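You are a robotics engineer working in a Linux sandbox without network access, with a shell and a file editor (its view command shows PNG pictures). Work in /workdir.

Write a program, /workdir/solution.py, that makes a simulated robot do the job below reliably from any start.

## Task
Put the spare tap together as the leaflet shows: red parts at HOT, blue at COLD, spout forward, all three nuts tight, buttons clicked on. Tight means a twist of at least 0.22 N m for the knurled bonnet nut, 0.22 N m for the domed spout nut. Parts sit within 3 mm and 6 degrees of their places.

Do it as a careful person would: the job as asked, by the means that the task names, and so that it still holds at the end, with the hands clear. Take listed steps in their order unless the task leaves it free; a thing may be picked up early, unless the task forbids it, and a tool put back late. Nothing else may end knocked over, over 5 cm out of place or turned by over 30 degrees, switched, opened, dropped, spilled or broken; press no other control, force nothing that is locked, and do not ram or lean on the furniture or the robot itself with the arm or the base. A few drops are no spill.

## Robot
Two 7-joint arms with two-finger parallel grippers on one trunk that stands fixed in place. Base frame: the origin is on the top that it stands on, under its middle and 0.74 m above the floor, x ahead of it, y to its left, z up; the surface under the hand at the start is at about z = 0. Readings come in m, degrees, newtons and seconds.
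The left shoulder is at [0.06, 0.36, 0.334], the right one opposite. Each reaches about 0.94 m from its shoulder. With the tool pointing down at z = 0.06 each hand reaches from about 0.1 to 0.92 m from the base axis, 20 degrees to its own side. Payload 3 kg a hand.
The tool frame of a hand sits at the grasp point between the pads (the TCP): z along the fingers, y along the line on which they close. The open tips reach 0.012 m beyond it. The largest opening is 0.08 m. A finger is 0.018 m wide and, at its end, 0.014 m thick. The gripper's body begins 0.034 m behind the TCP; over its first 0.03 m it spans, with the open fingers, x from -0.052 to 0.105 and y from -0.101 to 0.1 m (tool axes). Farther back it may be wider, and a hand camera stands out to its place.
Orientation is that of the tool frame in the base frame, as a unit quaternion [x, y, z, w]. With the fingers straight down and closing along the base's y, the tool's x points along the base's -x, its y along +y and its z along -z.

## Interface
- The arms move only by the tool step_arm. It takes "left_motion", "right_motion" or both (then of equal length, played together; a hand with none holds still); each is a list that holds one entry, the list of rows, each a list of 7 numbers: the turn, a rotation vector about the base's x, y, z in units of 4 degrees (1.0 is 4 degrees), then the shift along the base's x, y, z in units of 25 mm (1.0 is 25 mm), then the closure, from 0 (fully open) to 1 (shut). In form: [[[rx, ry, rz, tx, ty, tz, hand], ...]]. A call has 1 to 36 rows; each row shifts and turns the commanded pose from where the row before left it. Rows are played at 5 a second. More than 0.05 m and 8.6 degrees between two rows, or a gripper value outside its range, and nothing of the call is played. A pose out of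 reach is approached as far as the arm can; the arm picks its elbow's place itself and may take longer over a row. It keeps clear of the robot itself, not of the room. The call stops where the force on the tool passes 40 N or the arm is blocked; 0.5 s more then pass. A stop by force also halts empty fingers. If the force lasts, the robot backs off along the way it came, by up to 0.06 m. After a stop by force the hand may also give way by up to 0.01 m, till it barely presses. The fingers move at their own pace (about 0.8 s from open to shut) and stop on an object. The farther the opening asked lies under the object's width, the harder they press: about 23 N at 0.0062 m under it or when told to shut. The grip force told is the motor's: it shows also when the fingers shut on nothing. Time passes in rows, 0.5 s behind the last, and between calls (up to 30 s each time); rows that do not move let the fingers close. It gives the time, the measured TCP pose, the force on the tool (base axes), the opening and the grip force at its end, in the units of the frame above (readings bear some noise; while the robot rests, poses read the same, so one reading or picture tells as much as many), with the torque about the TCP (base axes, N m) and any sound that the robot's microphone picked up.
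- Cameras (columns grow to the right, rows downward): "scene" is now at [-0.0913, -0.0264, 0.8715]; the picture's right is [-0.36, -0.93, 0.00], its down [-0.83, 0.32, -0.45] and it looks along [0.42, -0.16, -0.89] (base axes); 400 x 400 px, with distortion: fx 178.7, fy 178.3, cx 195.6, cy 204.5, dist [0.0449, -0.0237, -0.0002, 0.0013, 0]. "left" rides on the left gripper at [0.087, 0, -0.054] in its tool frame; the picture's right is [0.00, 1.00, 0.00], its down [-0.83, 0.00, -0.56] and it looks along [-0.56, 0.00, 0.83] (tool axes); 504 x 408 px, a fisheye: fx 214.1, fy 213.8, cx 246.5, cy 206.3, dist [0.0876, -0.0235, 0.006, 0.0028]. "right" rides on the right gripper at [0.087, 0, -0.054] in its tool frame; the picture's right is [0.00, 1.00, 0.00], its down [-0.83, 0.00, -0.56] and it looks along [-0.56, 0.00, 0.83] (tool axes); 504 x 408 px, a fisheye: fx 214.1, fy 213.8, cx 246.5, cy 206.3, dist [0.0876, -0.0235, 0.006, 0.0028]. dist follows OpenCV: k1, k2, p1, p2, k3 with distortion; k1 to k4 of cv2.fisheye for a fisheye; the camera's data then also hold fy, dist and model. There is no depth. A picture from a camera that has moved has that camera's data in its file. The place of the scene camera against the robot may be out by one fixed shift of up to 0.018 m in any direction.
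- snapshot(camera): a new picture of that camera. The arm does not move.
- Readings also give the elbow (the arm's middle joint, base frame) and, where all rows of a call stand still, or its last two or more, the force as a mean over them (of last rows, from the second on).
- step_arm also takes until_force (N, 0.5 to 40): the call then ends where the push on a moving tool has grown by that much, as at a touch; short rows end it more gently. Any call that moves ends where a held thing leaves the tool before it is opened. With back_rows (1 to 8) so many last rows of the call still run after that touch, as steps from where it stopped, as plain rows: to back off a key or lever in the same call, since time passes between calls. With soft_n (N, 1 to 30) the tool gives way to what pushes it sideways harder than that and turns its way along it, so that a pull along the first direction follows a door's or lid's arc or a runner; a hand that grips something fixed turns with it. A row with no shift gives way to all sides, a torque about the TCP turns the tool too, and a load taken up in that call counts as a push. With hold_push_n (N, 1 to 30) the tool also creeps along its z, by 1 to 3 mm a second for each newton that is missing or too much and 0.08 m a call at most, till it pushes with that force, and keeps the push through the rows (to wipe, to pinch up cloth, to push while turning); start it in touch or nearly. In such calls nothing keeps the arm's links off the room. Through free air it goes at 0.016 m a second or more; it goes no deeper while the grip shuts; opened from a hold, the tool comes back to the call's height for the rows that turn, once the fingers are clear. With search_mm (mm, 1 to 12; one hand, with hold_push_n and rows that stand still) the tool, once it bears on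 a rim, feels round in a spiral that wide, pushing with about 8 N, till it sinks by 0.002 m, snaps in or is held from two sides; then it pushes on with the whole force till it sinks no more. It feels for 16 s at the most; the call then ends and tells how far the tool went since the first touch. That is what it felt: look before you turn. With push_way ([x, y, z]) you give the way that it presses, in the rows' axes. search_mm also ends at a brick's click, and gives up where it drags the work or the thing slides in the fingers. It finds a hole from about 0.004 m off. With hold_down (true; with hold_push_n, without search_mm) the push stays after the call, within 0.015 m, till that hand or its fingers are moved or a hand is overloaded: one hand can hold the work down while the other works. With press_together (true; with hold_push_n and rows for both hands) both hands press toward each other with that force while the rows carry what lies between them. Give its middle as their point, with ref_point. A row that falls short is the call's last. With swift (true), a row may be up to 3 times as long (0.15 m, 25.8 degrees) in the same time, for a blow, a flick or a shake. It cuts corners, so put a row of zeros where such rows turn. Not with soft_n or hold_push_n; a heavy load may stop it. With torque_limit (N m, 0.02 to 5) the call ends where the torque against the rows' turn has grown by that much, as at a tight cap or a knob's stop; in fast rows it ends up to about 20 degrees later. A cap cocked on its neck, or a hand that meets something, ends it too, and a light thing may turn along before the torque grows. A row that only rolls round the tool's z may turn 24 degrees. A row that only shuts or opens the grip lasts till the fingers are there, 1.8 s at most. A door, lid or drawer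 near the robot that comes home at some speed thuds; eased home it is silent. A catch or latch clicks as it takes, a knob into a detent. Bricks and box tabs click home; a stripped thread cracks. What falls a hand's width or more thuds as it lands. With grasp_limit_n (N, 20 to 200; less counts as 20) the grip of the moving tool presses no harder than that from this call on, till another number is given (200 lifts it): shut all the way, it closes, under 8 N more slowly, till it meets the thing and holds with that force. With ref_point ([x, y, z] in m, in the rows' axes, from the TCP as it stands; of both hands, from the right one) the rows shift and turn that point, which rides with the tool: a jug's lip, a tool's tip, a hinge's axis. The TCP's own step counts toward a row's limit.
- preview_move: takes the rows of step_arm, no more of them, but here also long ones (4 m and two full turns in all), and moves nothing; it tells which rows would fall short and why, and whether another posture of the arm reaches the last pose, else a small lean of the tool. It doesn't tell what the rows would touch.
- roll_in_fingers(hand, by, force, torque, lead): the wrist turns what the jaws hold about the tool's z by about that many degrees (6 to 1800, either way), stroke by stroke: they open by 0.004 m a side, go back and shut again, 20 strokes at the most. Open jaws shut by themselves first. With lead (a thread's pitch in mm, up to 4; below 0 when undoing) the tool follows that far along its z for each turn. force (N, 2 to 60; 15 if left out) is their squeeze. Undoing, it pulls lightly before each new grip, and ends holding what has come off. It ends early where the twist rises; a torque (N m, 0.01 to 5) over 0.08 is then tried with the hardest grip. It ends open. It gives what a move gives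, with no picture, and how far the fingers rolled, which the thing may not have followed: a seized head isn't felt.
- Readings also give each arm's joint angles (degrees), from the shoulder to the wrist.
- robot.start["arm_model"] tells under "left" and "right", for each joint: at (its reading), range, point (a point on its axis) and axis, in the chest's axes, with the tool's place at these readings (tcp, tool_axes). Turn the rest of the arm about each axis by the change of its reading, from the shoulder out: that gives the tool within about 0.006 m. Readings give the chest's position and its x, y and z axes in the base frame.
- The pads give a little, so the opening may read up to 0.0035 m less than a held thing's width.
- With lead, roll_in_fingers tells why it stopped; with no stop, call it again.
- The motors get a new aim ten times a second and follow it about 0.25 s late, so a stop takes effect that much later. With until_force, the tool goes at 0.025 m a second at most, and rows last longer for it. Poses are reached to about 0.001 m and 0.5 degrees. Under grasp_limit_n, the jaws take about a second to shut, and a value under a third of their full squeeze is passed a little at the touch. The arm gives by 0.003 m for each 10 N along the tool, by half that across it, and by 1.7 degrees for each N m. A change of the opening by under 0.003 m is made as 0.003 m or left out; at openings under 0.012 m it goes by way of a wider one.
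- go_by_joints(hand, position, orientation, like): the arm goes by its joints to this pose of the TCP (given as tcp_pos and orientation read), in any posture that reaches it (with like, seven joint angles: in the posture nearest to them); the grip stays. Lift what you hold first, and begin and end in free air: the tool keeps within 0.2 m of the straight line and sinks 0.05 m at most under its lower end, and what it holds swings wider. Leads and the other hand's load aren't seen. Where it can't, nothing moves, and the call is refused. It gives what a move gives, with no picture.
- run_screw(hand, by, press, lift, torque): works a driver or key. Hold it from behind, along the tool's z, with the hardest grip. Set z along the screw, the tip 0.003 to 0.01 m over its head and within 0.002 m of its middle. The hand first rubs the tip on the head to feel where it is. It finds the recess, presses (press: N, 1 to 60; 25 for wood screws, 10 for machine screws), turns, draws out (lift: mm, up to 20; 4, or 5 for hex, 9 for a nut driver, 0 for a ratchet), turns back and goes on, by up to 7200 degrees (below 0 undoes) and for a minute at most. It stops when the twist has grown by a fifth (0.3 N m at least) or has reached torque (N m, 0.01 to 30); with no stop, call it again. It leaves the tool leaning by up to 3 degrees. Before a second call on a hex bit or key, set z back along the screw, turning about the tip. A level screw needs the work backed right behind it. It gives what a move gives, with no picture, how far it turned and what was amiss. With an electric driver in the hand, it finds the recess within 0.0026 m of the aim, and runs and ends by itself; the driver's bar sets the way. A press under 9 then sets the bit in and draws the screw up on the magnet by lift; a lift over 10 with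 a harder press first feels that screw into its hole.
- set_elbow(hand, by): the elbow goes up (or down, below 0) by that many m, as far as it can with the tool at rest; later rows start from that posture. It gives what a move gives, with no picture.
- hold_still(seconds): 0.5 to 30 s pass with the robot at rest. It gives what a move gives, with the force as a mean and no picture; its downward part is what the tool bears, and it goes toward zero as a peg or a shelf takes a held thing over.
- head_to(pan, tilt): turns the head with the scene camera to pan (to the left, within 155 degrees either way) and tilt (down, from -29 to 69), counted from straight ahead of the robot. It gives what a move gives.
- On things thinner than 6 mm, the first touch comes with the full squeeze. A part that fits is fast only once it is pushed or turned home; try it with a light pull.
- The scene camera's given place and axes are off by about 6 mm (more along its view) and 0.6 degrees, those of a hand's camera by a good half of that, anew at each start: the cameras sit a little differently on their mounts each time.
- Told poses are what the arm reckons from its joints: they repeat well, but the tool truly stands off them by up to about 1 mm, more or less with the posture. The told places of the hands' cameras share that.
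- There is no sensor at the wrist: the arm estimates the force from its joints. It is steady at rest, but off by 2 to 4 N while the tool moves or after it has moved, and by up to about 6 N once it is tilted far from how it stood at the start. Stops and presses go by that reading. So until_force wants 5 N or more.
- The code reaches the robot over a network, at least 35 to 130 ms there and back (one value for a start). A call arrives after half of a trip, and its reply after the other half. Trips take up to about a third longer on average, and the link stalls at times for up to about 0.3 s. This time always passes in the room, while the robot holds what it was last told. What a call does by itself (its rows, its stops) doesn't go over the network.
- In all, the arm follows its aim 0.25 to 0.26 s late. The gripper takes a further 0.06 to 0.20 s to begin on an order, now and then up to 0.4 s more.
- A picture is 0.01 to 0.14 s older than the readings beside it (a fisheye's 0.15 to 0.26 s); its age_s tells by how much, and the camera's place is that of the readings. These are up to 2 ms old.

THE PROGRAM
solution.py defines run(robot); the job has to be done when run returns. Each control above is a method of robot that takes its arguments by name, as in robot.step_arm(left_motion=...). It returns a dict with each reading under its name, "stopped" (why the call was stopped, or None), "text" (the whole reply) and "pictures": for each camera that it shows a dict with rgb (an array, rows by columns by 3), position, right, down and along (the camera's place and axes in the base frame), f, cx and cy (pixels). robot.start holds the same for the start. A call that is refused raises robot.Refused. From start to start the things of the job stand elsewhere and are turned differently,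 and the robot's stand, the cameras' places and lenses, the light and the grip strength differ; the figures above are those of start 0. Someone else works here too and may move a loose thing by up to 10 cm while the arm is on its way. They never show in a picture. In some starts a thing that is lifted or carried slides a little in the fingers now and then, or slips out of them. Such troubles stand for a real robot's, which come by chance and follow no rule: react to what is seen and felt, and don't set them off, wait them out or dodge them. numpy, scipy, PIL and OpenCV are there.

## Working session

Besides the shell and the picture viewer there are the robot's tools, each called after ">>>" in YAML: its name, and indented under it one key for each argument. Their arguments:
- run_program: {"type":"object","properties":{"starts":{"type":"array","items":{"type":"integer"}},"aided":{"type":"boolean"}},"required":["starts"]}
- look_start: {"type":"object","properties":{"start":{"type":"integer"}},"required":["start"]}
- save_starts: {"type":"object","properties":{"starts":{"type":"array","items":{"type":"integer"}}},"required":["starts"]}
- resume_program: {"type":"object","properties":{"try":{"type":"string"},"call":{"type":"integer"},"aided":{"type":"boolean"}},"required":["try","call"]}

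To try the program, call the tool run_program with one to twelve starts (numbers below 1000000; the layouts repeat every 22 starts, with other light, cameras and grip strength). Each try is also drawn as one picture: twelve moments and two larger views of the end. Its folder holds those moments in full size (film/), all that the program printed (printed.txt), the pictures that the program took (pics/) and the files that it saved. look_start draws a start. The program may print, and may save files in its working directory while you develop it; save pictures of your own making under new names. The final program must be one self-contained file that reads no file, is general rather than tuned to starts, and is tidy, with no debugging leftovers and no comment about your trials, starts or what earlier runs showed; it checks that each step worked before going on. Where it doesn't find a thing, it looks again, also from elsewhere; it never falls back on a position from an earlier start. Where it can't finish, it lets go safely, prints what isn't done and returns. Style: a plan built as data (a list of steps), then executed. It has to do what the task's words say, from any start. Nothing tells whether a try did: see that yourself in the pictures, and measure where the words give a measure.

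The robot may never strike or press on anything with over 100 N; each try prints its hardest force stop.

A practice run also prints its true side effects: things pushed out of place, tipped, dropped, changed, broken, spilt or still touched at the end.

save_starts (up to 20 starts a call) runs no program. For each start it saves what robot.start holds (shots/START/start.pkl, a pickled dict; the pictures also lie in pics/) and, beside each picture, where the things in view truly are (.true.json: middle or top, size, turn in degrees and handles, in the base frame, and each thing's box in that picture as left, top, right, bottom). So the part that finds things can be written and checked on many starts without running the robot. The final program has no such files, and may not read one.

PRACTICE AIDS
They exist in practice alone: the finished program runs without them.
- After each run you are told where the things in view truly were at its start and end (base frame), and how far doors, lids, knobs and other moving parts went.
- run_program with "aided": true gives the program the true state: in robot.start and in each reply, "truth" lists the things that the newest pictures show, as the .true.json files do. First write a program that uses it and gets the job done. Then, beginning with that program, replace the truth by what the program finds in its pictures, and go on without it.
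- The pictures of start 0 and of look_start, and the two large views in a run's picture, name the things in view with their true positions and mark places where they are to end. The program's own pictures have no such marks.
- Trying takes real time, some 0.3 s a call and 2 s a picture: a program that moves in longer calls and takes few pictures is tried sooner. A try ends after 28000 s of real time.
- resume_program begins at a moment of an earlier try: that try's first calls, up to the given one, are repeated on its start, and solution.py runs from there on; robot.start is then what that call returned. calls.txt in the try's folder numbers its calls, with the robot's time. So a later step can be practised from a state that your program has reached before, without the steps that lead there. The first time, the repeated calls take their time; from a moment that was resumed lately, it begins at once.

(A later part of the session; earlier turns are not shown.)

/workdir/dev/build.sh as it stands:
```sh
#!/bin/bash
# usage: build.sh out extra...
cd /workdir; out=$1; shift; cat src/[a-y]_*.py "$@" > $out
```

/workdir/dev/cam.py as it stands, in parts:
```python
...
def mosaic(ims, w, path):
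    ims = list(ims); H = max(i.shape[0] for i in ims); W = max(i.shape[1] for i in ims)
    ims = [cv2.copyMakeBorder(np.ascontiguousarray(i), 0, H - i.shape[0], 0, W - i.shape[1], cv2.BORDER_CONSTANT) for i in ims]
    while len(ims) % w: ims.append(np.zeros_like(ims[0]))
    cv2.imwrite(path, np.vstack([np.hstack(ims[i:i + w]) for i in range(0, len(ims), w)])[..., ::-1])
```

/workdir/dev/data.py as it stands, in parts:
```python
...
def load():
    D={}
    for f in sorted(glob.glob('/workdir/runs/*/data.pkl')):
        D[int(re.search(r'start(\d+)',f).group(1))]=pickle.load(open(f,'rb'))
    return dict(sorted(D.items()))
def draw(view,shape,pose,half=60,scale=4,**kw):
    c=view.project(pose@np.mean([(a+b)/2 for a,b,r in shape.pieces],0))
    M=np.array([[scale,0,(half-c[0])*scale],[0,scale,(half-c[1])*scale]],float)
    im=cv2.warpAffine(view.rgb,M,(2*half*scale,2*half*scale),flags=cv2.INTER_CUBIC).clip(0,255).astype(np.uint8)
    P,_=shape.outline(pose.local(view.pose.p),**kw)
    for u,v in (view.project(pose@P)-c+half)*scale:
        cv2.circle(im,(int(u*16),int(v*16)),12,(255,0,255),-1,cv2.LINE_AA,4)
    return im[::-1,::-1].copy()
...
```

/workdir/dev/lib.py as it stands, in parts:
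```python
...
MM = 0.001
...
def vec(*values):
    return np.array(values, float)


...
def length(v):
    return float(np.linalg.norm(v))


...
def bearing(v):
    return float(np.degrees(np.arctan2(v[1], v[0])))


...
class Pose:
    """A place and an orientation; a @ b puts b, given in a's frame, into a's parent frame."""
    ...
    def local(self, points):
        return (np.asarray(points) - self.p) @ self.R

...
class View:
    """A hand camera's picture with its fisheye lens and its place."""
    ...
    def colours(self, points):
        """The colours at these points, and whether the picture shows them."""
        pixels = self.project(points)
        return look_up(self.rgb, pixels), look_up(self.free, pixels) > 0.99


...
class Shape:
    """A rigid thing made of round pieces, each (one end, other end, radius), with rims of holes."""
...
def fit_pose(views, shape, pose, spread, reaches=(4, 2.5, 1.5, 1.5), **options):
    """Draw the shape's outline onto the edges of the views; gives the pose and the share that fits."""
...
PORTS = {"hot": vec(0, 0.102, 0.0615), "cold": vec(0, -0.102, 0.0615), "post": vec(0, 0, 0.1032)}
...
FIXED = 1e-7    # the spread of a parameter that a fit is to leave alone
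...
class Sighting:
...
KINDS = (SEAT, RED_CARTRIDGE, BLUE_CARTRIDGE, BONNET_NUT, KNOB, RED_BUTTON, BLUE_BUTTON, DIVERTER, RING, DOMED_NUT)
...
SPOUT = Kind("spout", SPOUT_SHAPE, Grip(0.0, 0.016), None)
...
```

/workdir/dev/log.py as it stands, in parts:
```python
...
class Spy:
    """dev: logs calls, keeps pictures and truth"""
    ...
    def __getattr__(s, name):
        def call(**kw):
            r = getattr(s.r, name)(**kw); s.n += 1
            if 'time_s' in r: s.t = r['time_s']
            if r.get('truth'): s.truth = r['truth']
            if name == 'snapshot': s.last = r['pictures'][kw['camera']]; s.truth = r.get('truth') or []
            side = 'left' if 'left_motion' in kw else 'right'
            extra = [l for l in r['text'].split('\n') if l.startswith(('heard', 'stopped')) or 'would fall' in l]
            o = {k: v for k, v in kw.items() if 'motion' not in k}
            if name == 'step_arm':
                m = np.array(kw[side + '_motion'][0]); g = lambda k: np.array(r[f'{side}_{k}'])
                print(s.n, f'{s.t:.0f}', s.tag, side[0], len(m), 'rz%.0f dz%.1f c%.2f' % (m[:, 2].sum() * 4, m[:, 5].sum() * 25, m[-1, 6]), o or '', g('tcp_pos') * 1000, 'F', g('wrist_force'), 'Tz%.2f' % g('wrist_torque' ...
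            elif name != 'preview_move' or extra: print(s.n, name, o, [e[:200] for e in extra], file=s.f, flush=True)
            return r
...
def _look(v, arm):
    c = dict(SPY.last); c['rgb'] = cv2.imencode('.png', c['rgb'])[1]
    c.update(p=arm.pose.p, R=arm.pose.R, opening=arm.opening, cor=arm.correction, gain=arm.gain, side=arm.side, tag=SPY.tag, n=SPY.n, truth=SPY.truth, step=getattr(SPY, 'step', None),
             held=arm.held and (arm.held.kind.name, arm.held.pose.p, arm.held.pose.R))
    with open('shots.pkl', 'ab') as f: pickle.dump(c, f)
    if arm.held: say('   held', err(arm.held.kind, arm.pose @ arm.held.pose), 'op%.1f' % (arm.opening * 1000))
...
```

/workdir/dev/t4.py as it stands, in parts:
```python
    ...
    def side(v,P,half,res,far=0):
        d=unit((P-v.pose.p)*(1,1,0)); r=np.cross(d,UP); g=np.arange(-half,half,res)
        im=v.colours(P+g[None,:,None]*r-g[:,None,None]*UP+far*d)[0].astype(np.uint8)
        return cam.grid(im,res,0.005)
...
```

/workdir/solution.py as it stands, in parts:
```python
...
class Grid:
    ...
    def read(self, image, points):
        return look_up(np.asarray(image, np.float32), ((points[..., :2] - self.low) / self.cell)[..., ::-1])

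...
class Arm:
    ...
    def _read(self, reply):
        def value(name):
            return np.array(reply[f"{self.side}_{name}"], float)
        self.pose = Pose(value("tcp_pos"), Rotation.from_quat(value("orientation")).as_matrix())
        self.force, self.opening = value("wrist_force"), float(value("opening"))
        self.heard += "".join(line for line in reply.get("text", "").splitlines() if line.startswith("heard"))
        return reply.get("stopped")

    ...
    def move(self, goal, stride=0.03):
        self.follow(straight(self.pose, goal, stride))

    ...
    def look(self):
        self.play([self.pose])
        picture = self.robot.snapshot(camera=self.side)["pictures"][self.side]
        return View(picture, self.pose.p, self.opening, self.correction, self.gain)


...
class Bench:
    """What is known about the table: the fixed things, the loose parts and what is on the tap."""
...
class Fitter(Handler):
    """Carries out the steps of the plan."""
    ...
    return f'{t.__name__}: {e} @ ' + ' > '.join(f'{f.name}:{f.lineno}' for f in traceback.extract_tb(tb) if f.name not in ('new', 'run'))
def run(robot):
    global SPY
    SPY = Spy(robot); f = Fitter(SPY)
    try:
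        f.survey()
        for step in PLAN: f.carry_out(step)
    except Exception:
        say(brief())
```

```bash
cd /workdir; cat >> dev/data.py <<'E'
def shots(run):
    out=[]; f=open(glob.glob(f'/workdir/runs/{run}/shots.pkl')[0],'rb')
    while True:
        try: c=pickle.load(f)
        except EOFError: break
        c['rgb']=cv2.imdecode(c['rgb'],1); out.append(c)
    last={c['side']:c for c in out}
    V=[]
    for c in out:
        early=c['step'] is None; k=last[c['side']] if early else c
        v=View(c,c['p'],c['opening'],k['cor'],k['gain'])
        for a in('tag','side','n','truth','step','opening'): setattr(v,a,c[a])
        v.arm=Pose(c['p'],c['R']); v.held=c['held'] and Sighting(BYNAME[c['held'][0]],Pose(*c['held'][1:]),1); v.pic=c
        V.append(v)
    return V
BYNAME={k.name:k for k in KINDS+(SPOUT,)}
def u8(v): return v.rgb.clip(0,255).astype(np.uint8)[::-1,::-1].copy()
E
cat > /tmp/a.py <<'E'
import sys; sys.path.insert(0,'/workdir/dev')
from data import *
A=[v for r in ('022_start0','022_start7') for v in shots(r) if v.tag in('look_closely','bring_over')]
print([(v.n,v.tag) for v in A])
cam.mosaic([u8(v) for v in (A[0],A[1],A[3],A[4],A[5],A[-1])],3,'/tmp/a.png')
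E
python /tmp/a.py; sed -n '80,110p' runs/022_start0/calls.log | cut -c1-220; tail -22 runs/022_start7/calls.log | cut -c1-250
```

```text
[(95, 'look_closely'), (124, 'look_closely'), (146, 'look_closely'), (177, 'look_closely'), (191, 'bring_over'), (86, 'look_closely'), (102, 'look_closely'), (118, 'look_closely'), (134, 'look_closely'), (151, 'look_closely'), (165, 'bring_over')]
88 preview_move {} ['left hand would fall short: row 20, 21, 22 (row 20: the arm would meet the other arm; short by 0.035 m and 3.0 degrees; no clear posture reaches the last pose from here; it does with the tool turned 
89 preview_move {} ['left hand would fall short: row 20, 21, 22 (row 20: the arm would meet the other arm; short by 0.034 m and 1.0 degrees; no clear posture reaches the last pose from here; it does with the tool turned 
90 preview_move {} ['left hand would fall short: row 19, 20, 21, 22 (row 19: the arm would meet the other arm; short by 0.013 m and 2.0 degrees; no clear posture reaches the last pose from here; it does with the tool tur
92 165 take l 36 rz-156 dz-164.8 c0.66  [ 271.6 -229.8  193.2] F [ 1.5  0.  -0.8] Tz0.04 op27.2 gf0 
93 168 take l 8 rz-9 dz-133.3 c0.66  [ 202.  -262.1   59.6] F [ 2.  -1.3 -0.1] Tz0.05 op27.2 gf0 
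94 168 look_closely l 1 rz0 dz0.0 c0.66  [ 202.  -262.    59.7] F [ 2.  -1.4  0. ] Tz0.05 op27.2 gf0 
95 snapshot {'camera': 'left'} []
##   close rubber seat [ 201.7 -261.5] left lean15 None
##   scan [ 201.7 -261.5    5.3]
97 176 scan l 36 rz134 dz268.0 c0.66  [455.4 595.4 327.6] F [0.7 0.  0.8] Tz-0.02 op27.2 gf0 
98 179 scan l 9 rz31 dz32.4 c0.66  [301.2 703.4 360.3] F [ 1.9  0.5 -0.1] Tz-0.20 op27.2 gf0 
100 185 scan r 26 rz85 dz-217.7 c0.00  [ 299.4 -245.   144.4] F [-0.2 -3.6  0. ] Tz-0.05 op79.9 gf0 
101 185 scan r 1 rz0 dz0.0 c0.00  [ 299.4 -245.1  144.5] F [-0.3 -3.5  0. ] Tz-0.04 op79.9 gf0 
102 snapshot {'camera': 'right'} []
104 189 scan r 13 rz30 dz-1.3 c0.00  [ 182.8 -173.3  143. ] F [ 1.5 -1.  -0.6] Tz0.14 op79.9 gf0 
105 189 scan r 1 rz0 dz0.0 c0.00  [ 182.8 -173.4  143. ] F [ 1.6 -0.7 -0.7] Tz0.16 op79.9 gf0 
106 snapshot {'camera': 'right'} []
108 197 scan r 33 rz-115 dz217.0 c0.00  [ 300.8 -704.4  359.8] F [-0.1  0.3 -2.9] Tz0.09 op79.9 gf0 
109 preview_move {} ['left hand would fall short: row 21, 22 (row 21: the arm would meet the other arm; short by 0.051 m and 2.0 degrees; no clear posture reaches the last pose from here; it does with the tool turned by 
110 preview_move {} ['left hand would fall short: row 19, 20, 21 (row 19: the arm would meet the other arm; short by 0.013 m and 0.0 degrees; no clear posture reaches the last pose from here; it does with the tool turned
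111 preview_move {} ['left hand would fall short: row 21, 22, 23 (row 21: the arm would meet the other arm; short by 0.039 m and 2.0 degrees; another posture of the arm reaches the last pose)']
112 preview_move {} ['left hand would fall short: row 18, 19, 20 (row 18: the arm would meet the other arm; short by 0.017 m and 2.0 degrees; another posture of the arm reaches the last pose)']
113 preview_move {} ['left hand would fall short: row 18, 19, 20 (row 18: the arm would meet the other arm; short by 0.015 m and 2.0 degrees; another posture of the arm reaches the last pose)']
114 preview_move {} ['left hand would fall short: row 18, 19, 20 (row 18: the arm would meet the other arm; short by 0.017 m and 2.0 degrees; another posture of the arm reaches the last pose)']
115 preview_move {} ['left hand would fall short: row 18, 19, 20 (row 18: the arm would meet the other arm; short by 0.015 m and 2.0 degrees; another posture of the arm reaches the last pose)']
116 preview_move {} ['left hand would fall short: row 18, 19, 20 (row 18: the arm would meet the other arm; short by 0.017 m and 2.0 degrees; another posture of the arm reaches the last pose)']
117 preview_move {} ['left hand would fall short: row 18, 19, 20 (row 18: the arm would meet the other arm; short by 0.015 m and 1.0 degrees; another posture of the arm reaches the last pose)']
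118 preview_move {} ['left hand would fall short: row 17, 18, 19, 20 (row 17: the arm would meet the other arm; short by 0.012 m and 2.0 degrees; no clear posture reaches the last pose from here; it does with the tool tu
119 preview_move {} ['left hand would fall short: row 17, 18, 19, 20 (row 17: the arm would meet the other arm; short by 0.006 m and 1.0 degrees; no clear posture reaches the last pose from here; it does with the tool tu
121 206 take l 36 rz-165 dz-200.4 c0.66  [ 146.7 -197.9  160.1] F [ 1.  -0.3 -0.5] Tz-0.12 op27.2 gf0 
122 208 take l 5 rz0 dz-100.2 c0.66  [ 147.5 -197.5   59.6] F [1.6 0.1 0.1] Tz-0.09 op27.2 gf0 
151 snapshot {'camera': 'right'} []
##   close rubber seat [282.2 108.2] right lean0 0.82 moved [2.1 1. ] true-est [-1.3 -0.2 -0. ] tilt 0/0
152 236 take r 2 rz0 dz0.2 c0.66  [284.3 108.7  57.9] F [-0.9 -1.7 -1.1] Tz-0.01 op27.8 gf0 
153 237 take r 2 rz0 dz0.1 c0.66  [284.8 109.5  58.1] F [-0.7 -1.7 -0.3] Tz0.01 op27.8 gf0 
154 240 take r 11 rz-0 dz-40.1 c0.66 {'until_force': 8} [283.8 109.9  18.2] F [-0.1 -0.8  0.3] Tz0.03 op27.8 gf0 
155 241 take r 2 rz0 dz-0.2 c0.66  [285.2 108.3  18.5] F [-0.4 -2.5 -0.7] Tz-0.06 op27.8 gf0 
156 242 take r 2 rz0 dz-0.5 c0.66  [283.8 109.8  18.3] F [-0.7 -2.4 -0.5] Tz-0.04 op27.8 gf0 
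157 243 take r 1 rz0 dz0.0 c1.00 {'grasp_limit_n': 20} [283.8 109.8  18.1] F [-0.7 -2.4 -0.5] Tz-0.07 op14.6 gf18 
158 244 take r 2 rz0 dz0.0 c1.00  [283.8 109.7  18.1] F [-0.7 -2.5 -0.6] Tz-0.04 op14.6 gf18 
159 246 take r 5 rz0 dz40.0 c1.00  [283.9 109.3  58.2] F [-1.3 -1.4 -2.8] Tz-0.03 op14.6 gf17 
160 246 carry_out r 1 rz0 dz0.0 c1.00  [283.8 109.4  58. ] F [-1.3 -1.3 -2.8] Tz-0.01 op14.6 gf18 
161 snapshot {'camera': 'right'} []
##    held true-est [-0.8 -0.3 -0. ] tilt 0/0 op14.6
163 251 bring_over r 17 rz-60 dz49.4 c1.00  [438.8 -97.9 107. ] F [-0.4 -1.7 -0.1] Tz0.06 op14.6 gf17 
164 251 bring_over r 1 rz0 dz0.0 c1.00  [438.9 -97.9 107.2] F [-0.4 -1.8 -0.2] Tz0.07 op14.6 gf17 
165 snapshot {'camera': 'right'} []
##    held true-est [-2.  -0.1 -0.2] tilt 1/0 op14.6
##   port [0. 0.]
166 253 lower r 3 rz-0 dz-22.8 c1.00  [437.8 -98.2  84.1] F [ 0.1 -0.8  0.4] Tz0.08 op14.6 gf17 
167 254 lower r 2 rz-0 dz0.3 c1.00  [438.6 -98.5  84.6] F [-0.7 -0.9 -0.3] Tz-0.02 op14.6 gf17 
168 256 lower r 10 rz-0 dz-14.4 c1.00 {'until_force': 6.0} [439.4 -97.7  78.4] F [ 2.1 -1.9 -1.7] Tz-0.01 op14.6 gf17 ["stopped in row 8 (right hand): the force on the tool changed by as much as was asked; the commanded pose now lies on the row's lin
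## Trouble: the rubber seat at HOT does not go in @ carry_out:1591 > lower:1553
```

View /tmp/a.png

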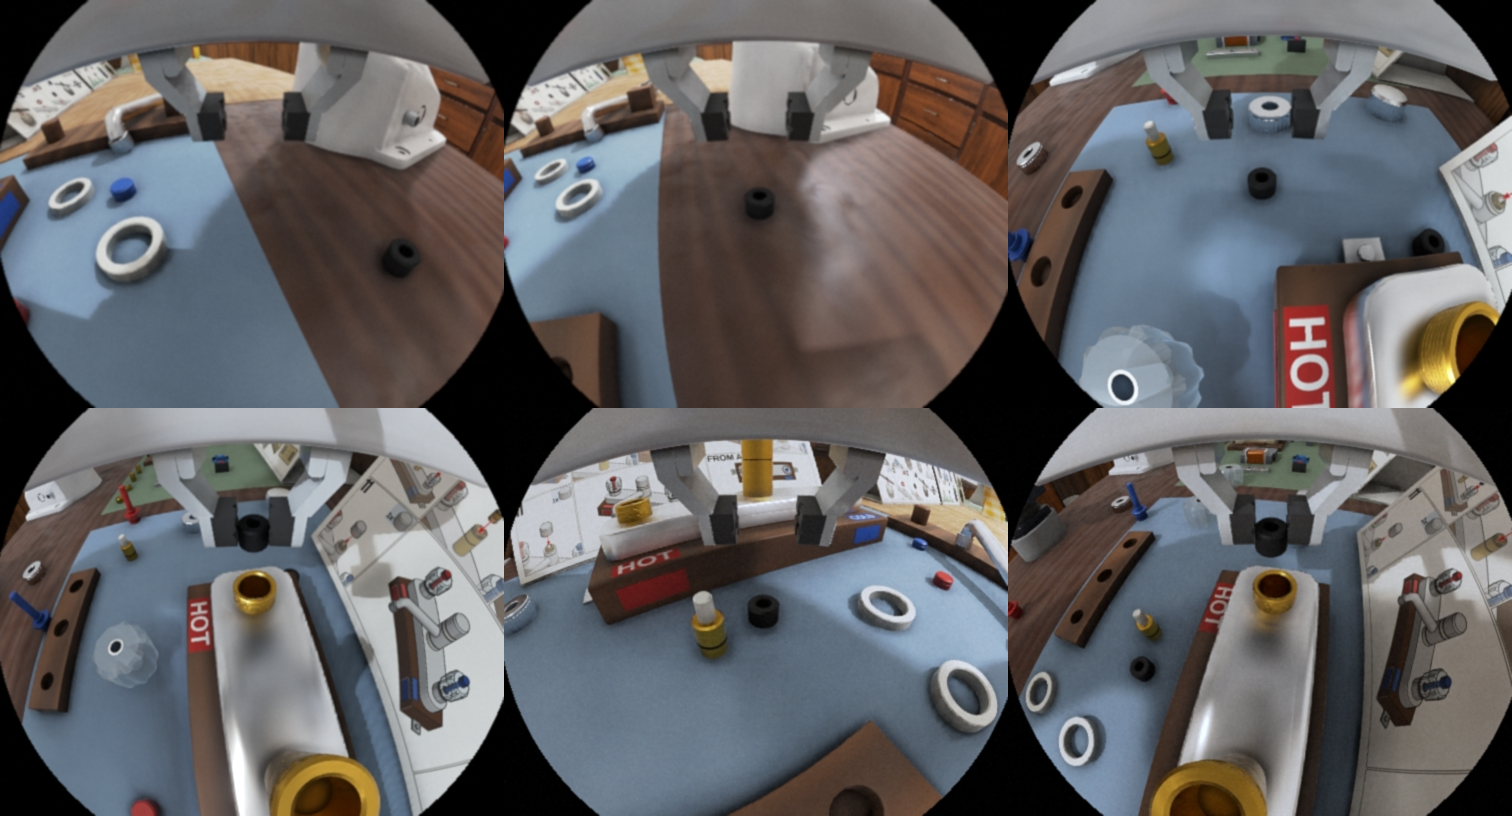

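```bash
cd /workdir; cat > /tmp/a.py <<'E'
import sys; sys.path.insert(0,'/workdir/dev')
from data import *
for r in ('022_start0','022_start7'):
    V=shots(r)
    names={}
    for v in V:
        for t in v.truth: names.setdefault(t['name'],t)
    print({k:t['centre'] for k,t in names.items() if 'tap' in k or 'fauc' in k or 'valve' in k and 'seat' not in k})
    print(list(names)); print(names['domed spout nut'])
    for v in V[::2]:
        c=v.pic; cp=v.arm.local(np.array(c['position']))
        dR=Rotation.from_matrix(v.arm.R.T@v.tool.R).as_rotvec()*1000
        print(v.n,v.side[0],v.tag[:6],v.arm.p*1000,'cam in tool',cp*1000,dR, c.get('age_s'))
E
python /tmp/a.py | cut -c1-700
```

```text
{'tap leaflet': [0.618, -0.195, 0.133]}
['rubber valve seat', 'red cartridge', 'acrylic knob', 'blue cartridge', 'spray diverter', 'nylon bearing ring', 'swivel spout', 'knurled bonnet nut', 'red index button', 'blue index button', 'domed spout nut', 'micro switch block', 'bearing bridge', 'knurled thumb nut', 'cartridge holder', 'motor rotor', 'tap leaflet', 'spout rest', 'pump leaflet', 'can opener shell', 'iron foot weight']
{'name': 'domed spout nut', 'centre': [0.508, 0.1, 0.013], 'size': [0.038, 0.038, 0.026], 'yaw': -67.0, 'tilt': 0, 'foot_top_z': [0.0, 0.026]}
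7 l sweep [504.3 199.8 279.8] cam in tool [ 85.67  -1.03 -53.38] [-0.49  0.07  0.3 ] 0.223
13 l sweep [154.5  77.2 209.1] cam in tool [ 85.32   0.23 -54.03] [-0.48 -1.61  1.09] 0.214
20 r sweep [499.9  41.7 280.9] cam in tool [ 86.8    0.36 -53.51] [0.19 0.39 1.75] 0.181
26 r sweep [ 353.5 -140.8  214.4] cam in tool [ 86.82   0.49 -53.33] [1.35 1.21 0.37] 0.164
32 r sweep [ 305.2 -359.8  208.7] cam in tool [ 86.81   0.49 -53.58] [0.13 0.79 1.36] 0.186
38 r sweep [ 462.  -590.6  280.6] cam in tool [ 86.97   0.26 -53.23] [ 0.44 -0.66  1.36] 0.171
47 l round_ [438.4 -98.4 160. ] cam in tool [ 88.01   0.19 -53.22] [0.62 0.38 1.61] 0.2
55 l round_ [438.5 -98.  159.6] cam in tool [ 85.66  -0.41 -52.99] [ 1.32 -1.09  2.11] 0.221
65 r round_ [ 437.8 -200.1  159.9] cam in tool [ 86.83   0.1  -53.42] [-0.81 -0.29  1.36] 0.158
73 r round_ [ 438.3 -199.7  158.9] cam in tool [ 86.37  -0.08 -53.54] [-0.39  1.04  0.86] 0.163
81 r round_ [ 437.7 -302.2  160.5] cam in tool [ 86.63  -0.28 -53.17] [-0.1   0.1   2.16] 0.183
102 r scan [ 299.4 -245.1  144.5] cam in tool [ 86.39   0.28 -53.37] [-1.85  0.84  1.82] 0.175
124 l look_c [ 147.5 -197.5   59.8] cam in tool [ 86.29   0.94 -53.16] [-0.18 -0.4  -1.16] 0.207
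146 r look_c [473.1   9.4  67.5] cam in tool [ 86.08   0.09 -53.58] [-1.38  1.59  1.78] 0.168
165 r scan [459.6  41.5 155.2] cam in tool [ 86.52  -0.61 -53.41] [-1.03  0.46  0.38] 0.184
173 r scan [451.4 -51.4 154.9] cam in tool [ 86.34  -0.47 -53.5 ] [-0.97 -0.06  0.85] 0.16
187 r carry_ [384.4  -5.1  57.7] cam in tool [ 86.35   0.06 -53.46] [-0.73 -0.3  -0.77] 0.164
{'tap leaflet': [0.609, -0.153, 0.133]}
['rubber valve seat', 'red cartridge', 'acrylic knob', 'blue cartridge', 'spray diverter', 'nylon bearing ring', 'swivel spout', 'knurled bonnet nut', 'red index button', 'blue index button', 'domed spout nut', 'micro switch block', 'bearing bridge', 'knurled thumb nut', 'cartridge holder', 'tap leaflet', 'spout rest', 'pump leaflet']
{'name': 'domed spout nut', 'centre': [0.458, 0.115, 0.013], 'size': [0.038, 0.038, 0.026], 'yaw': 27.0, 'tilt': 0, 'foot_top_z': [0.0, 0.026]}
7 l sweep [504.7 200.1 279.9] cam in tool [ 86.29   1.17 -53.23] [-2.14  0.01 -0.14] 0.23
13 l sweep [154.3  78.6 209.4] cam in tool [ 87.23   1.08 -53.04] [-0.07  0.53  0.04] 0.245
20 r sweep [500.4  41.8 278.6] cam in tool [ 86.85  -0.23 -53.41] [-1.41  0.08 -1.18] 0.165
26 r sweep [ 353.3 -140.7  215. ] cam in tool [ 86.93  -0.41 -53.31] [-1.86  1.32  0.04] 0.158
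32 r sweep [ 305.6 -360.1  208.5] cam in tool [ 86.55  -0.13 -53.31] [-0.59  0.97  0.27] 0.16
38 r sweep [ 462.3 -590.7  280.1] cam in tool [ 86.71  -0.55 -53.39] [-0.22  0.42 -1.03] 0.186
47 l round_ [ 434.9 -101.6  160.9] cam in tool [ 85.72  -1.2  -53.2 ] [0.79 0.17 0.69] 0.222
55 l round_ [ 434.3 -101.9  160.6] cam in tool [ 86.44   1.42 -52.67] [-0.06 -0.08  1.11] 0.251
65 r round_ [ 434.5 -204.1  159.8] cam in tool [ 86.58  -0.49 -53.34] [-2.02  0.39 -0.3 ] 0.18
73 r round_ [ 433.7 -203.6  159.8] cam in tool [ 86.93   0.28 -53.75] [ 0.93 -0.3   0.11] 0.159
81 r round_ [ 434.1 -306.2  160.5] cam in tool [ 86.6    0.09 -53.3 ] [ 0.24 -0.02 -0.98] 0.185
90 r scan [ 442.9 -167.2  143.9] cam in tool [ 86.41  -0.63 -53.55] [-1.95  1.5  -0.48] 0.158
98 r scan [ 325.8 -239.4  143.1] cam in tool [ 85.91  -0.29 -53.68] [-0.98  1.26 -1.23] 0.173
106 r scan [ 442.4 -166.2  142.3] cam in tool [ 86.4  -0.2 -53.3] [-0.61  0.67 -0.81] 0.157
114 r scan [ 325.1 -239.4  143.8] cam in tool [ 86.45  -0.04 -53.47] [-0.15  1.01  0.06] 0.185
122 r scan [ 442.2 -166.5  143.4] cam in tool [ 86.32  -0.12 -53.41] [-0.34 -0.1  -0.12] 0.166
130 r scan [ 326.3 -239.1  143.4] cam in tool [ 86.38  -0.28 -53.5 ] [-0.33  1.92  1.26] 0.164
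138 r scan [ 443.9 -166.8  143.1] cam in tool [ 86.33  -0.2  -53.44] [ 0.42  0.71 -0.43] 0.173
146 r scan [ 327.7 -240.4  143.2] cam in tool [ 86.22  -0.31 -53.78] [0.33 1.9  1.01] 0.181
161 r carry_ [283.8 109.4  58. ] cam in tool [ 86.79   0.11 -53.38] [ 0.98 -1.67 -1.  ] 0.178
```

```bash
cd /workdir; cat > /tmp/a.py <<'E'
import sys; sys.path.insert(0,'/workdir/dev')
from data import *
for r in ('022_start0','022_start7'):
    V=shots(r)
    for v in V:
        if v.tag not in('round_the_tap','look_closely','bring_over'): continue
        c=v.pic; d=np.array(c['position'])-v.tool@vec(.087,0,-.054)
        dR=Rotation.from_matrix(v.tool.R@v.arm.R.T).as_rotvec()*1000
        print(v.n,v.side[0],v.tag[:6],(v.arm.p*1000).round(),'yaw %4.0f'%bearing(-v.arm.R[:,0]),'d base',d*1000,dR)
E
python /tmp/a.py | cut -c1-200; cat start0/pics/000_right.json; python - <<'E'
import pickle
s=pickle.load(open('/workdir/shots/0/start.pkl','rb')); print(s['text'][:1500]); print(s['right_tcp_pos'], s['right_orientation'],s['left_tcp_pos'], s['left_orientation'], s['pictures']['left']['position'])
E
```

```text
47 l round_ [438. -98. 160.] yaw  129 d base [ 0.64 -0.81 -0.81] [ 0.09 -0.72 -1.61]
51 l round_ [ 438. -302.  160.] yaw -130 d base [ 0.48 -1.11 -0.72] [-2.19 -0.63  0.65]
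55 l round_ [438. -98. 160.] yaw  -15 d base [ 1.19 -1.01 -0.92] [-1.56 -0.69 -2.11]
61 r round_ [437. -98. 160.] yaw  -55 d base [ 0.05 -0.19 -0.53] [-1.61 -1.54 -1.9 ]
65 r round_ [ 438. -200.  160.] yaw  -12 d base [ 0.18 -0.01 -0.55] [ 0.74 -0.44 -1.36]
69 r round_ [ 438. -302.  160.] yaw   29 d base [-0.03  0.38 -0.66] [ 0.85  0.38 -1.75]
73 r round_ [ 438. -200.  159.] yaw   93 d base [ 0.1   0.58 -0.54] [-1.06  0.34 -0.86]
77 r round_ [438. -98. 160.] yaw  160 d base [-0.59  0.33 -0.53] [-0.91 -0.08 -2.  ]
81 r round_ [ 438. -302.  160.] yaw -171 d base [-0.43  0.41 -0.83] [-0.08 -0.1  -2.16]
95 l look_c [ 202. -262.   60.] yaw -110 d base [ 0.65 -1.74 -0.4 ] [-1.1  -0.52 -0.9 ]
124 l look_c [ 148. -198.   60.] yaw -110 d base [ 0.67 -1.23 -0.59] [-0.32  0.26  1.17]
146 r look_c [473.   9.  68.] yaw  130 d base [-0.47  0.55 -0.7 ] [-1.89 -0.22 -2.  ]
177 r look_c [385.  -2.  58.] yaw   90 d base [-0.12  0.58 -0.49] [ 0.67 -0.69 -1.68]
191 r bring_ [440. -98. 108.] yaw   80 d base [ 0.2   0.52 -0.75] [-1.6   1.61 -0.84]
47 l round_ [ 435. -102.  161.] yaw  130 d base [ 0.19  1.81 -0.82] [ 0.37 -0.72 -0.69]
51 l round_ [ 433. -306.  159.] yaw -131 d base [ 0.12  0.57 -0.95] [2.39 0.42 0.05]
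55 l round_ [ 434. -102.  161.] yaw  -16 d base [ 0.92  1.11 -1.33] [ 0.04 -0.09 -1.11]
61 r round_ [ 433. -102.  160.] yaw  -55 d base [-0.   -0.55 -0.51] [0.05 1.28 0.22]
65 r round_ [ 434. -204.  160.] yaw  -13 d base [ 0.32 -0.43 -0.7 ] [ 2.06 -0.05  0.3 ]
69 r round_ [ 434. -306.  160.] yaw   28 d base [ 0.18 -0.43 -0.76] [ 0.29 -0.54 -1.55]
73 r round_ [ 434. -204.  160.] yaw   93 d base [-0.21  0.08 -0.23] [ 0.34 -0.92 -0.11]
77 r round_ [ 434. -102.  160.] yaw  160 d base [-0.29  0.03 -0.38] [1.02 0.22 0.49]
81 r round_ [ 434. -306.  160.] yaw -172 d base [-0.38 -0.22 -0.7 ] [0.23 0.05 0.98]
86 r look_c [ 346. -151.   60.] yaw  -30 d base [ 0.51 -0.83 -0.75] [ 0.72 -0.9   0.48]
102 r look_c [ 346. -151.   60.] yaw  -30 d base [ 0.46 -0.61 -0.72] [1.15 0.64 0.09]
118 r look_c [ 345. -150.   58.] yaw  -30 d base [ 0.28 -0.61 -0.34] [ 0.6  -0.79 -1.02]
134 r look_c [ 346. -151.   60.] yaw  -30 d base [ 0.22 -0.18 -0.52] [-0.2   1.69 -0.68]
151 r look_c [283. 108.  58.] yaw  160 d base [-0.51 -0.24 -0.63] [ 0.98 -1.08 -0.88]
165 r bring_ [439. -98. 107.] yaw  100 d base [-0.4   0.06 -0.82] [ 1.32  1.44 -0.69]
{"position": [0.3558, -0.3898, 0.3614], "right": [0.0007, 1.0, -0.0013], "down": [0.8267, 0.0001, 0.5626], "along": [0.5626, -0.0015, -0.8267], "f": 214.1, "cx": 246.5, "cy": 206.3, "fy": 213.8, "dist": [0.0876, -0.0235, 0.006, 0.0028], "model": "fisheye", "age_s": 0.157}time_s: 0.0
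left_tcp_pos: [0.5804, 0.0116, 0.3355]
left_orientation: [-0.001, 1.0, 0.0, 0.0]
left_wrist_force: [0.0, 0.0, 0.0]
left_wrist_torque: [0.0, 0.0, 0.0]
left_opening: 0.0799
left_gripper_force: 0.1
left_joint angles: [30.3, 13.5, 3.9, 100.3, -1.0, 66.2, 34.5]
left_elbow: [0.1898, 0.2779, 0.6219]
right_tcp_pos: [0.4432, -0.3901, 0.308]
right_orientation: [0.0, 1.0, 0.0, 0.0]
right_wrist_force: [0.0, 0.0, 0.0]
right_wrist_torque: [0.0, 0.0, 0.0]
right_opening: 0.0799
right_gripper_force: 0.0
right_joint angles: [-5.3, -27.4, 0.8, 150.0, 0.4, 57.4, -4.8]
right_elbow: [-0.011, -0.352, 0.6532]
chest position: [0.0, 0.0, 0.3339]
chest axes: [[1.0, 0.0004, 0.0], [-0.0004, 1.0, 0.0], [0.0, 0.0, 1.0]]
head pan, tilt: [-21.0, 63.3]
[0.4432, -0.3901, 0.308] [0.0, 1.0, 0.0, 0.0] [0.5804, 0.0116, 0.3355] [-0.001, 1.0, 0.0, 0.0] [0.4948 0.0103 0.3887]
```

```bash
cd /workdir; cat > /tmp/a.py <<'E'
import sys; sys.path.insert(0,'/workdir/dev')
from data import *
V=shots('022_start7'); st=pickle.load(open('runs/022_start7/state0.pkl','rb')); tap=Pose(*st['tap'])
W=[v for v in V if v.side=='right' and v.tag in('round_the_tap','bring_over')]
ims=[]
for v in W:
    for port in PORTS:
        P=tap@PORTS[port]
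        if length(v.pose.p-P)<0.2 and v.colours(np.array([P]))[1][0]:
            sh=Shape([((0,0,50),(0,0,PORTS[port][2]*1000),12.7 if port!='post' else 12.35)])
            ims.append(draw(v,sh,Pose(P*(1,1,0)),half=44,scale=3,creases=False))
cam.mosaic(ims,6,'/tmp/a.png'); print(len(ims))
E
python /tmp/a.py
```

```text
12
```

View /tmp/a.png

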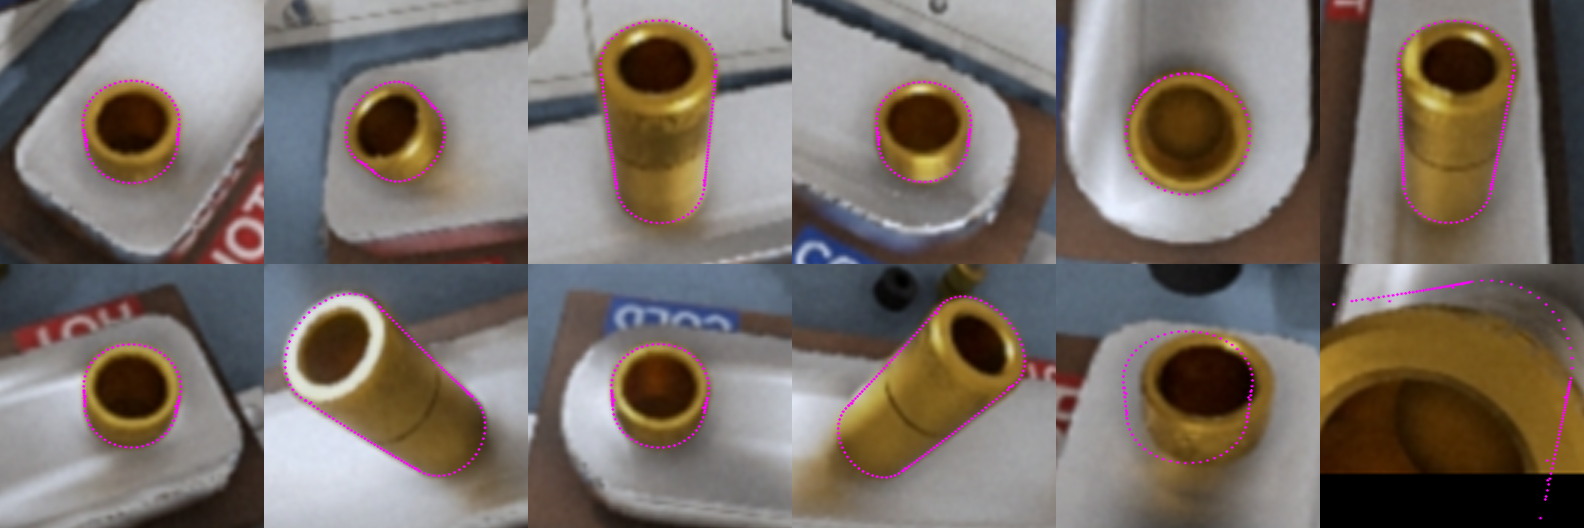

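```bash
cd /workdir; cat > /tmp/a.py <<'E'
import sys; sys.path.insert(0,'/workdir/dev')
from data import *
for r in ('022_start7','022_start0'):
  V=shots(r); st=pickle.load(open(f'runs/{r}/state0.pkl','rb')); tap=Pose(*st['tap']); print(r,tap.p*1000)
  for v in V:
    if v.side!='right': continue
    out=[]
    for port in PORTS:
        P=tap@PORTS[port]
        if length(v.pose.p-P)<0.3 and v.colours(np.array([P]))[1][0]:
            sh=Shape([((0,0,50),(0,0,PORTS[port][2]*1000),12.7 if port!='post' else 12.35)])
            p,s=fit_pose([v],sh,Pose(P*(1,1,0)),[.005,.005]+[FIXED]*4,(8,5,3,2,1.5),creases=False,tone=yellowness,spacing=.7*MM)
            out.append(f'{port} {(p.p-P)[:2]*1000} {s:.1f}')
    if out: print(v.n,v.tag[:6],(v.arm.p*1000).round(),'yaw %4.0f'%bearing(-v.arm.R[:,0]),*out)
E
python /tmp/a.py; grep -n "^16[2-5]\|^15[0-9]" runs/022_start7/calls.txt | cut -c1-200 | head -20
```

```text
022_start7 [ 438.41 -200.1     0.  ]
23 sweep [ 502. -169.  280.] yaw   10 post [-0.03 -0.78] 0.2
26 sweep [ 353. -141.  215.] yaw   20 hot [ 0.71 -0.91] 0.4
32 sweep [ 306. -360.  208.] yaw    0 cold [ 0.66 -1.23] 0.4
61 round_ [ 433. -102.  160.] yaw  -55 hot [-0.18 -0.03] 0.5 post [ 0.38 -0.44] 0.4
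65 round_ [ 434. -204.  160.] yaw  -13 hot [-0.58 -0.12] 0.5 cold [-0.02  0.18] 0.5 post [-0.39  0.41] 0.3
69 round_ [ 434. -306.  160.] yaw   28 hot [0.42 0.91] 0.4 cold [0.05 0.29] 0.5
73 round_ [ 434. -204.  160.] yaw   93 hot [ 0.26 -0.24] 0.4 cold [0.06 0.54] 0.6 post [ 0.3  -0.24] 0.4
77 round_ [ 434. -102.  160.] yaw  160 hot [-0.05 -0.13] 0.4 cold [-0.63 -1.13] 0.5 post [2.09 1.97] 0.2
81 round_ [ 434. -306.  160.] yaw -172 hot [ 0.18 -1.21] 0.4 cold [-0.15 -0.01] 0.5 post [ 0.45 -0.25] 0.3
86 look_c [ 346. -151.   60.] yaw  -30 hot [2.84 2.17] 0.3
90 scan [ 443. -167.  144.] yaw  -29 hot [0.25 1.01] 0.4 post [0.18 0.28] 0.2
94 scan [ 359. -119.  155.] yaw  -30 hot [-0.43  1.  ] 0.4
98 scan [ 326. -239.  143.] yaw  -60 hot [-0.08  2.85] 0.5 post [0.59 2.47] 0.4
102 look_c [ 346. -151.   60.] yaw  -30 hot [0.14 2.62] 0.3
106 scan [ 442. -166.  142.] yaw  -30 hot [0.65 0.69] 0.4 post [ 0.62 -0.28] 0.2
110 scan [ 359. -119.  155.] yaw  -30 hot [-0.05  1.38] 0.5
114 scan [ 325. -239.  144.] yaw  -60 hot [0.14 2.8 ] 0.4 post [0.78 2.38] 0.4
118 look_c [ 345. -150.   58.] yaw  -30 hot [-5.2   3.01] 0.2
122 scan [ 442. -166.  143.] yaw  -30 hot [1.13 0.52] 0.4 post [ 1.52 -0.85] 0.1
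126 scan [ 359. -119.  155.] yaw  -30 hot [1.87 0.82] 0.5
130 scan [ 326. -239.  143.] yaw  -60 hot [2.99 2.21] 0.5 post [4.11 1.33] 0.4
134 look_c [ 346. -151.   60.] yaw  -30 hot [10.47  1.22] 0.1
138 scan [ 444. -167.  143.] yaw  -30 hot [ 1.88 -0.31] 0.4 post [ 1.92 -1.7 ] 0.1
142 scan [ 360. -119.  155.] yaw  -30 hot [ 3.17 -0.53] 0.5
146 scan [ 328. -240.  143.] yaw  -60 hot [2.89 0.56] 0.5 post [3.89 0.15] 0.3
165 bring_ [439. -98. 107.] yaw  100 hot [3.97 0.41] 0.3 post [-0.11 -1.67] 0.1
022_start0 [ 440.15 -199.94   -0.  ]
23 sweep [ 503. -169.  281.] yaw   10 post [0.13 0.07] 0.5
26 sweep [ 354. -141.  214.] yaw   19 hot [ 0.19 -0.35] 0.5
61 round_ [437. -98. 160.] yaw  -55 hot [-0.05  0.32] 0.4 post [0.12 0.04] 0.3
65 round_ [ 438. -200.  160.] yaw  -12 hot [-0.1   0.03] 0.5 cold [-0.09  0.05] 0.5 post [-0.2   0.12] 0.4
69 round_ [ 438. -302.  160.] yaw   29 hot [0.22 0.77] 0.4 cold [-0.16 -0.16] 0.5
73 round_ [ 438. -200.  159.] yaw   93 hot [ 0.06 -0.34] 0.4 cold [0.08 0.21] 0.6 post [-0.06 -0.26] 0.3
77 round_ [438. -98. 160.] yaw  160 hot [0.01 0.13] 0.5 cold [-0.25 -1.25] 0.5 post [0.14 0.13] 0.3
81 round_ [ 438. -302.  160.] yaw -171 hot [ 0.07 -0.31] 0.4 cold [-0.01 -0.06] 0.5 post [-0.08  0.04] 0.3
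146 look_c [473.   9.  68.] yaw  130 hot [-0.82 -0.33] 0.2
154 carry_ [473.   8.  68.] yaw  130 hot [-0.86 -0.32] 0.3
169 scan [375.  -7. 144.] yaw -150 hot [ 0.42 -0.39] 0.4 post [ 0.6  -1.74] 0.4
173 scan [451. -51. 155.] yaw -180 hot [ 0.14 -0.23] 0.5 post [-0.2  -0.84] 0.3
187 carry_ [384.  -5.  58.] yaw   90 hot [-0.26  0.39] 0.2
191 bring_ [440. -98. 108.] yaw   80 hot [-0.12 -0.01] 0.5 post [0.33 0.77] 0.1
150:150 234.8 s step_arm
151:151 234.8 s snapshot
152:152 236.1 s step_arm
153:153 237.0 s step_arm
154:154 239.8 s step_arm
155:155 240.7 s step_arm
156:156 241.7 s step_arm
157:157 243.2 s step_arm
158:158 244.2 s step_arm
159:159 245.7 s step_arm
162:162 246.6 s preview_move
163:163 250.6 s step_arm
164:164 251.3 s step_arm
165:165 251.4 s snapshot
```

```bash
cd /workdir; python - <<'E'
import re
s=open('dev/log.py').read()
s=s.replace("if 'time_s' in r: s.t = r['time_s']","if 'time_s' in r: s.t = r['time_s']\n            if 'right_joint angles' in r: s.q = {k: np.array(r[k + '_joint angles']) for k in ('left', 'right')}")
s=s.replace("side=arm.side, tag=SPY.tag,","side=arm.side, q=SPY.q[arm.side], tag=SPY.tag,")
s=s.replace("[e[:150] for e in extra] or '', file","'q', s.q[side].round().astype(int), [e[:150] for e in extra] or '', file")
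s+='''
def restore(f, path):
    st = pickle.load(open(path, 'rb')); N = lambda L: [Sighting(BYNAME[n], Pose(p, R), sc) for n, p, R, sc in L]
    b = f.bench = Bench.__new__(Bench); b.tap = Pose(*st['tap']); b.fixtures = st['fixtures'].astype(np.float32); b.clutter = st['clutter'].astype(np.float32)
    b.loose, b.fitted = N(st['loose']), N(st['fitted']); f.worker = f.arms[st['worker']]; f.helper = f.arms[1 - st['worker']]
    for a, c, g, k in zip(f.arms, st['cor'], st['gain'], st['closure']): a.correction, a.gain, a.closure = c, g, k
BYNAME = {k.name: k for k in KINDS + (SPOUT,)}
'''
open('dev/log.py','w').write(s)
E
python - <<'E'
import pickle
st=pickle.load(open('/workdir/runs/022_start7/state0.pkl','rb'))
open('/workdir/dev/r2.py','w').write(f'''
def run(robot):
    global SPY
    SPY = Spy(robot); f = Fitter(SPY); a = f.arms[1]; a.closure = 1
    a.correction = np.array({st['cor'][1].tolist()}); a.gain = np.array({st['gain'][1].tolist()})
    P = vec(0.43841, -0.0981, 0); sh = Shape([((0,0,50),(0,0,61.4),12.7)])
    def rep(tag):
        v = a.look()
        p, s = fit_pose([v], sh, Pose(P), [.005,.005]+[FIXED]*4, (8,5,3,2,1.5), creases=False, tone=yellowness, spacing=.7*MM)
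        seat = min([t for t in SPY.truth if 'rubber' in t['name']], key=lambda t: length(t['centre'] - a.pose.p))
        print(tag, 'port', (p.p - P)[:2] * 1000, round(s, 2), 'tcp', a.pose.p * 1000, 'cam', (SPY.last['position'] - v.told.p) * 1000, 'seat', seat['centre'], SPY.q['right'], a.force)
    rep('now'); SPY.hold_still(seconds=5); rep('5s')
    home = a.pose
    for by in (0.1, 0.1, -0.1, -0.1, -0.1, 0.3):
        r = SPY.set_elbow(hand='right', by=by); a._read(r); print(r['right_elbow']); rep(by)
    for d in ((0.03, 0, 0.02), (-0.03, 0, 0.02), (0, 0.03, 0.02), (0, -0.03, 0.02)):
        a.move(home + vec(*d)); a.move(home); rep(d)
''')
E
dev/build.sh solution.py dev/log.py dev/r2.py
```

```text
(no output)
```

>>> resume_program:
  try: "022_start7"
  call: 164
  aided: true

```text
start 7: the program ran to its end; ended at 286 s after 39 calls; force stops 0; side effects: faucet seat hot is still touched; picture: runs/023_start7/film.png
truly, at the start (base frame, m): rubber valve seat middle [0.283, 0.109, 0.006], turned 93.0 degrees; red cartridge middle [0.11, -0.142, 0.03], turned 47.0 degrees; acrylic knob middle [0.321, 0.18, 0.016], turned 14.0 degrees; rubber valve seat middle [0.347, -0.151, 0.006], turned 78.0 degrees; blue cartridge middle [0.215, 0.059, 0.03], turned -149.0 degrees; acrylic knob middle [0.322, 0.055, 0.016], turned 109.0 degrees; spray diverter middle [0.34, -0.118, 0.017], turned 91.0 degrees; nylon bearing ring middle [0.244, -0.206, 0.004], turned 109.0 degrees; nylon bearing ring middle [0.312, -0.224, 0.004], turned 94.0 degrees; swivel spout middle [0.253, -0.364, 0.03], turned 48.0 degrees; knurled bonnet nut middle [0.144, 0.095, 0.008], turned -17.0 degrees; red index button middle [0.303, -0.311, 0.005], turned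 -55.0 degrees; knurled bonnet nut middle [0.447, 0.031, 0.008], turned -125.0 degrees; blue index button middle [0.359, -0.379, 0.005], turned -126.0 degrees; domed spout nut middle [0.458, 0.115, 0.013], turned 27.0 degrees; tap leaflet middle [0.609, -0.153, 0.133], turned -93.0 degrees
truly, at the end (base frame, m): rubber valve seat middle [0.439, -0.098, 0.097], turned 32.0 degrees; red cartridge middle [0.11, -0.142, 0.03], turned 47.0 degrees; acrylic knob middle [0.321, 0.18, 0.016], turned 14.0 degrees; rubber valve seat middle [0.347, -0.151, 0.006], turned 78.0 degrees; blue cartridge middle [0.215, 0.059, 0.03], turned -149.0 degrees; acrylic knob middle [0.322, 0.055, 0.016], turned 109.0 degrees; spray diverter middle [0.34, -0.118, 0.017], turned 91.0 degrees; nylon bearing ring middle [0.244, -0.206, 0.004], turned 109.0 degrees; nylon bearing ring middle [0.312, -0.224, 0.004], turned 94.0 degrees; swivel spout middle [0.253, -0.364, 0.03], turned 48.0 degrees; knurled bonnet nut middle [0.144, 0.095, 0.008], turned -17.0 degrees; red index button middle [0.303, -0.311, 0.005], turned -55.0 degrees; knurled bonnet nut middle [0.447, 0.031, 0.008], turned -125.0 degrees; blue index button middle [0.359, -0.379, 0.005], turned -126.0 degrees; domed spout nut middle [0.458, 0.115, 0.013], turned 27.0 degrees; tap leaflet middle [0.609, -0.153, 0.133], turned -93.0 degrees
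now port [3.8 0.6] 0.31 tcp [438.7 -97.8 107.3] cam [-0.1 -0.   0. ] seat [0.437, -0.098, 0.095] [-46.5  48.9  76.1 139.2 -68.5  51.9 -20.1] [-0.4 -1.7 -0.1]
5s port [3.8 0.8] 0.29 tcp [438.7 -97.8 107.3] cam [-0.1 -0.   0. ] seat [0.437, -0.098, 0.095] [-46.5  48.9  76.1 139.2 -68.5  51.9 -20.1] [-0.4 -1.7 -0.2]
[0.211, -0.3369, 0.6229]
0.1 port [1.1 0.5] 0.47 tcp [439.  -97.8 107. ] cam [-0.3 -0.1 -0.2] seat [0.44, -0.099, 0.096] [-13.9  15.7  45.  144.  -25.1  27.1 -47.7] [-0.6 -1.8  0.1]
[0.1931, -0.3091, 0.6279]
0.1 port [0.7 0.2] 0.35 tcp [438.6 -97.8 107.3] cam [-0.2  0.1 -0.1] seat [0.44, -0.099, 0.097] [  5.9  11.9  26.9 144.8 -13.3  25.1 -55.9] [-0.4 -2.4 -0.9]
[0.2909, -0.4871, 0.5272]
-0.1 port [3.8 0.7] 0.3 tcp [438.8 -98.  106.9] cam [-0.1 -0.1 -0. ] seat [0.437, -0.098, 0.094] [-46.5  48.8  76.  139.2 -68.5  51.9 -20. ] [-0.3 -0.4 -0.7]
[0.312, -0.5391, 0.438]
-0.1 port [ 4.5 -0.1] 0.27 tcp [438.6 -98.3 106.9] cam [-0.1 -0.  -0. ] seat [0.436, -0.098, 0.094] [-50.7  68.6  82.1 138.2 -81.2  69.2 -15.4] [-0.3 -1.4  0. ]
[0.3179, -0.5601, 0.348]
-0.1 port [ 4.7 -0.8] 0.38 tcp [438.7 -97.9 107.5] cam [-0.2 -0.2 -0. ] seat [0.436, -0.097, 0.095] [-52.5  86.5  86.4 138.  -90.6  85.  -14.9] [ 0.  -1.2 -1.1]
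[0.2111, -0.337, 0.6232]
0.3 port [1.1 0.5] 0.4 tcp [438.7 -97.8 107.3] cam [-0.1  0.1 -0.2] seat [0.439, -0.099, 0.096] [-14.2  15.7  45.3 144.1 -25.2  27.  -47.4] [ 0.5 -1.3 -0.5]
(0.03, 0, 0.02) port [1.3 0.3] 0.48 tcp [439.  -97.2 107.5] cam [-0.3 -0.1 -0.1] seat [0.44, -0.098, 0.096] [-14.2  15.6  45.2 144.2 -24.7  26.5 -47.8] [ 0.4 -1.2 -0.3]
(-0.03, 0, 0.02) port [1.2 0.7] 0.47 tcp [438.7 -97.8 107.8] cam [-0.3 -0.4 -0. ] seat [0.439, -0.099, 0.097] [-14.1  15.5  45.2 144.1 -25.   27.1 -47.1] [-2.  -0.8 -0.2]
(0, 0.03, 0.02) port [1.2 0.1] 0.41 tcp [438.6 -97.8 107.3] cam [-0.4  0.1  0. ] seat [0.439, -0.099, 0.096] [-14.   15.5  45.1 144.3 -24.8  26.5 -47.8] [-1.1 -0.9 -1. ]
(0, -0.03, 0.02) port [1.2 0.4] 0.49 tcp [438.4 -96.9 108. ] cam [-0.2 -0.3  0.1] seat [0.439, -0.098, 0.097] [-14.1  15.5  45.3 144.2 -24.9  26.8 -47.2] [-0.7 -1.  -0.4]
```

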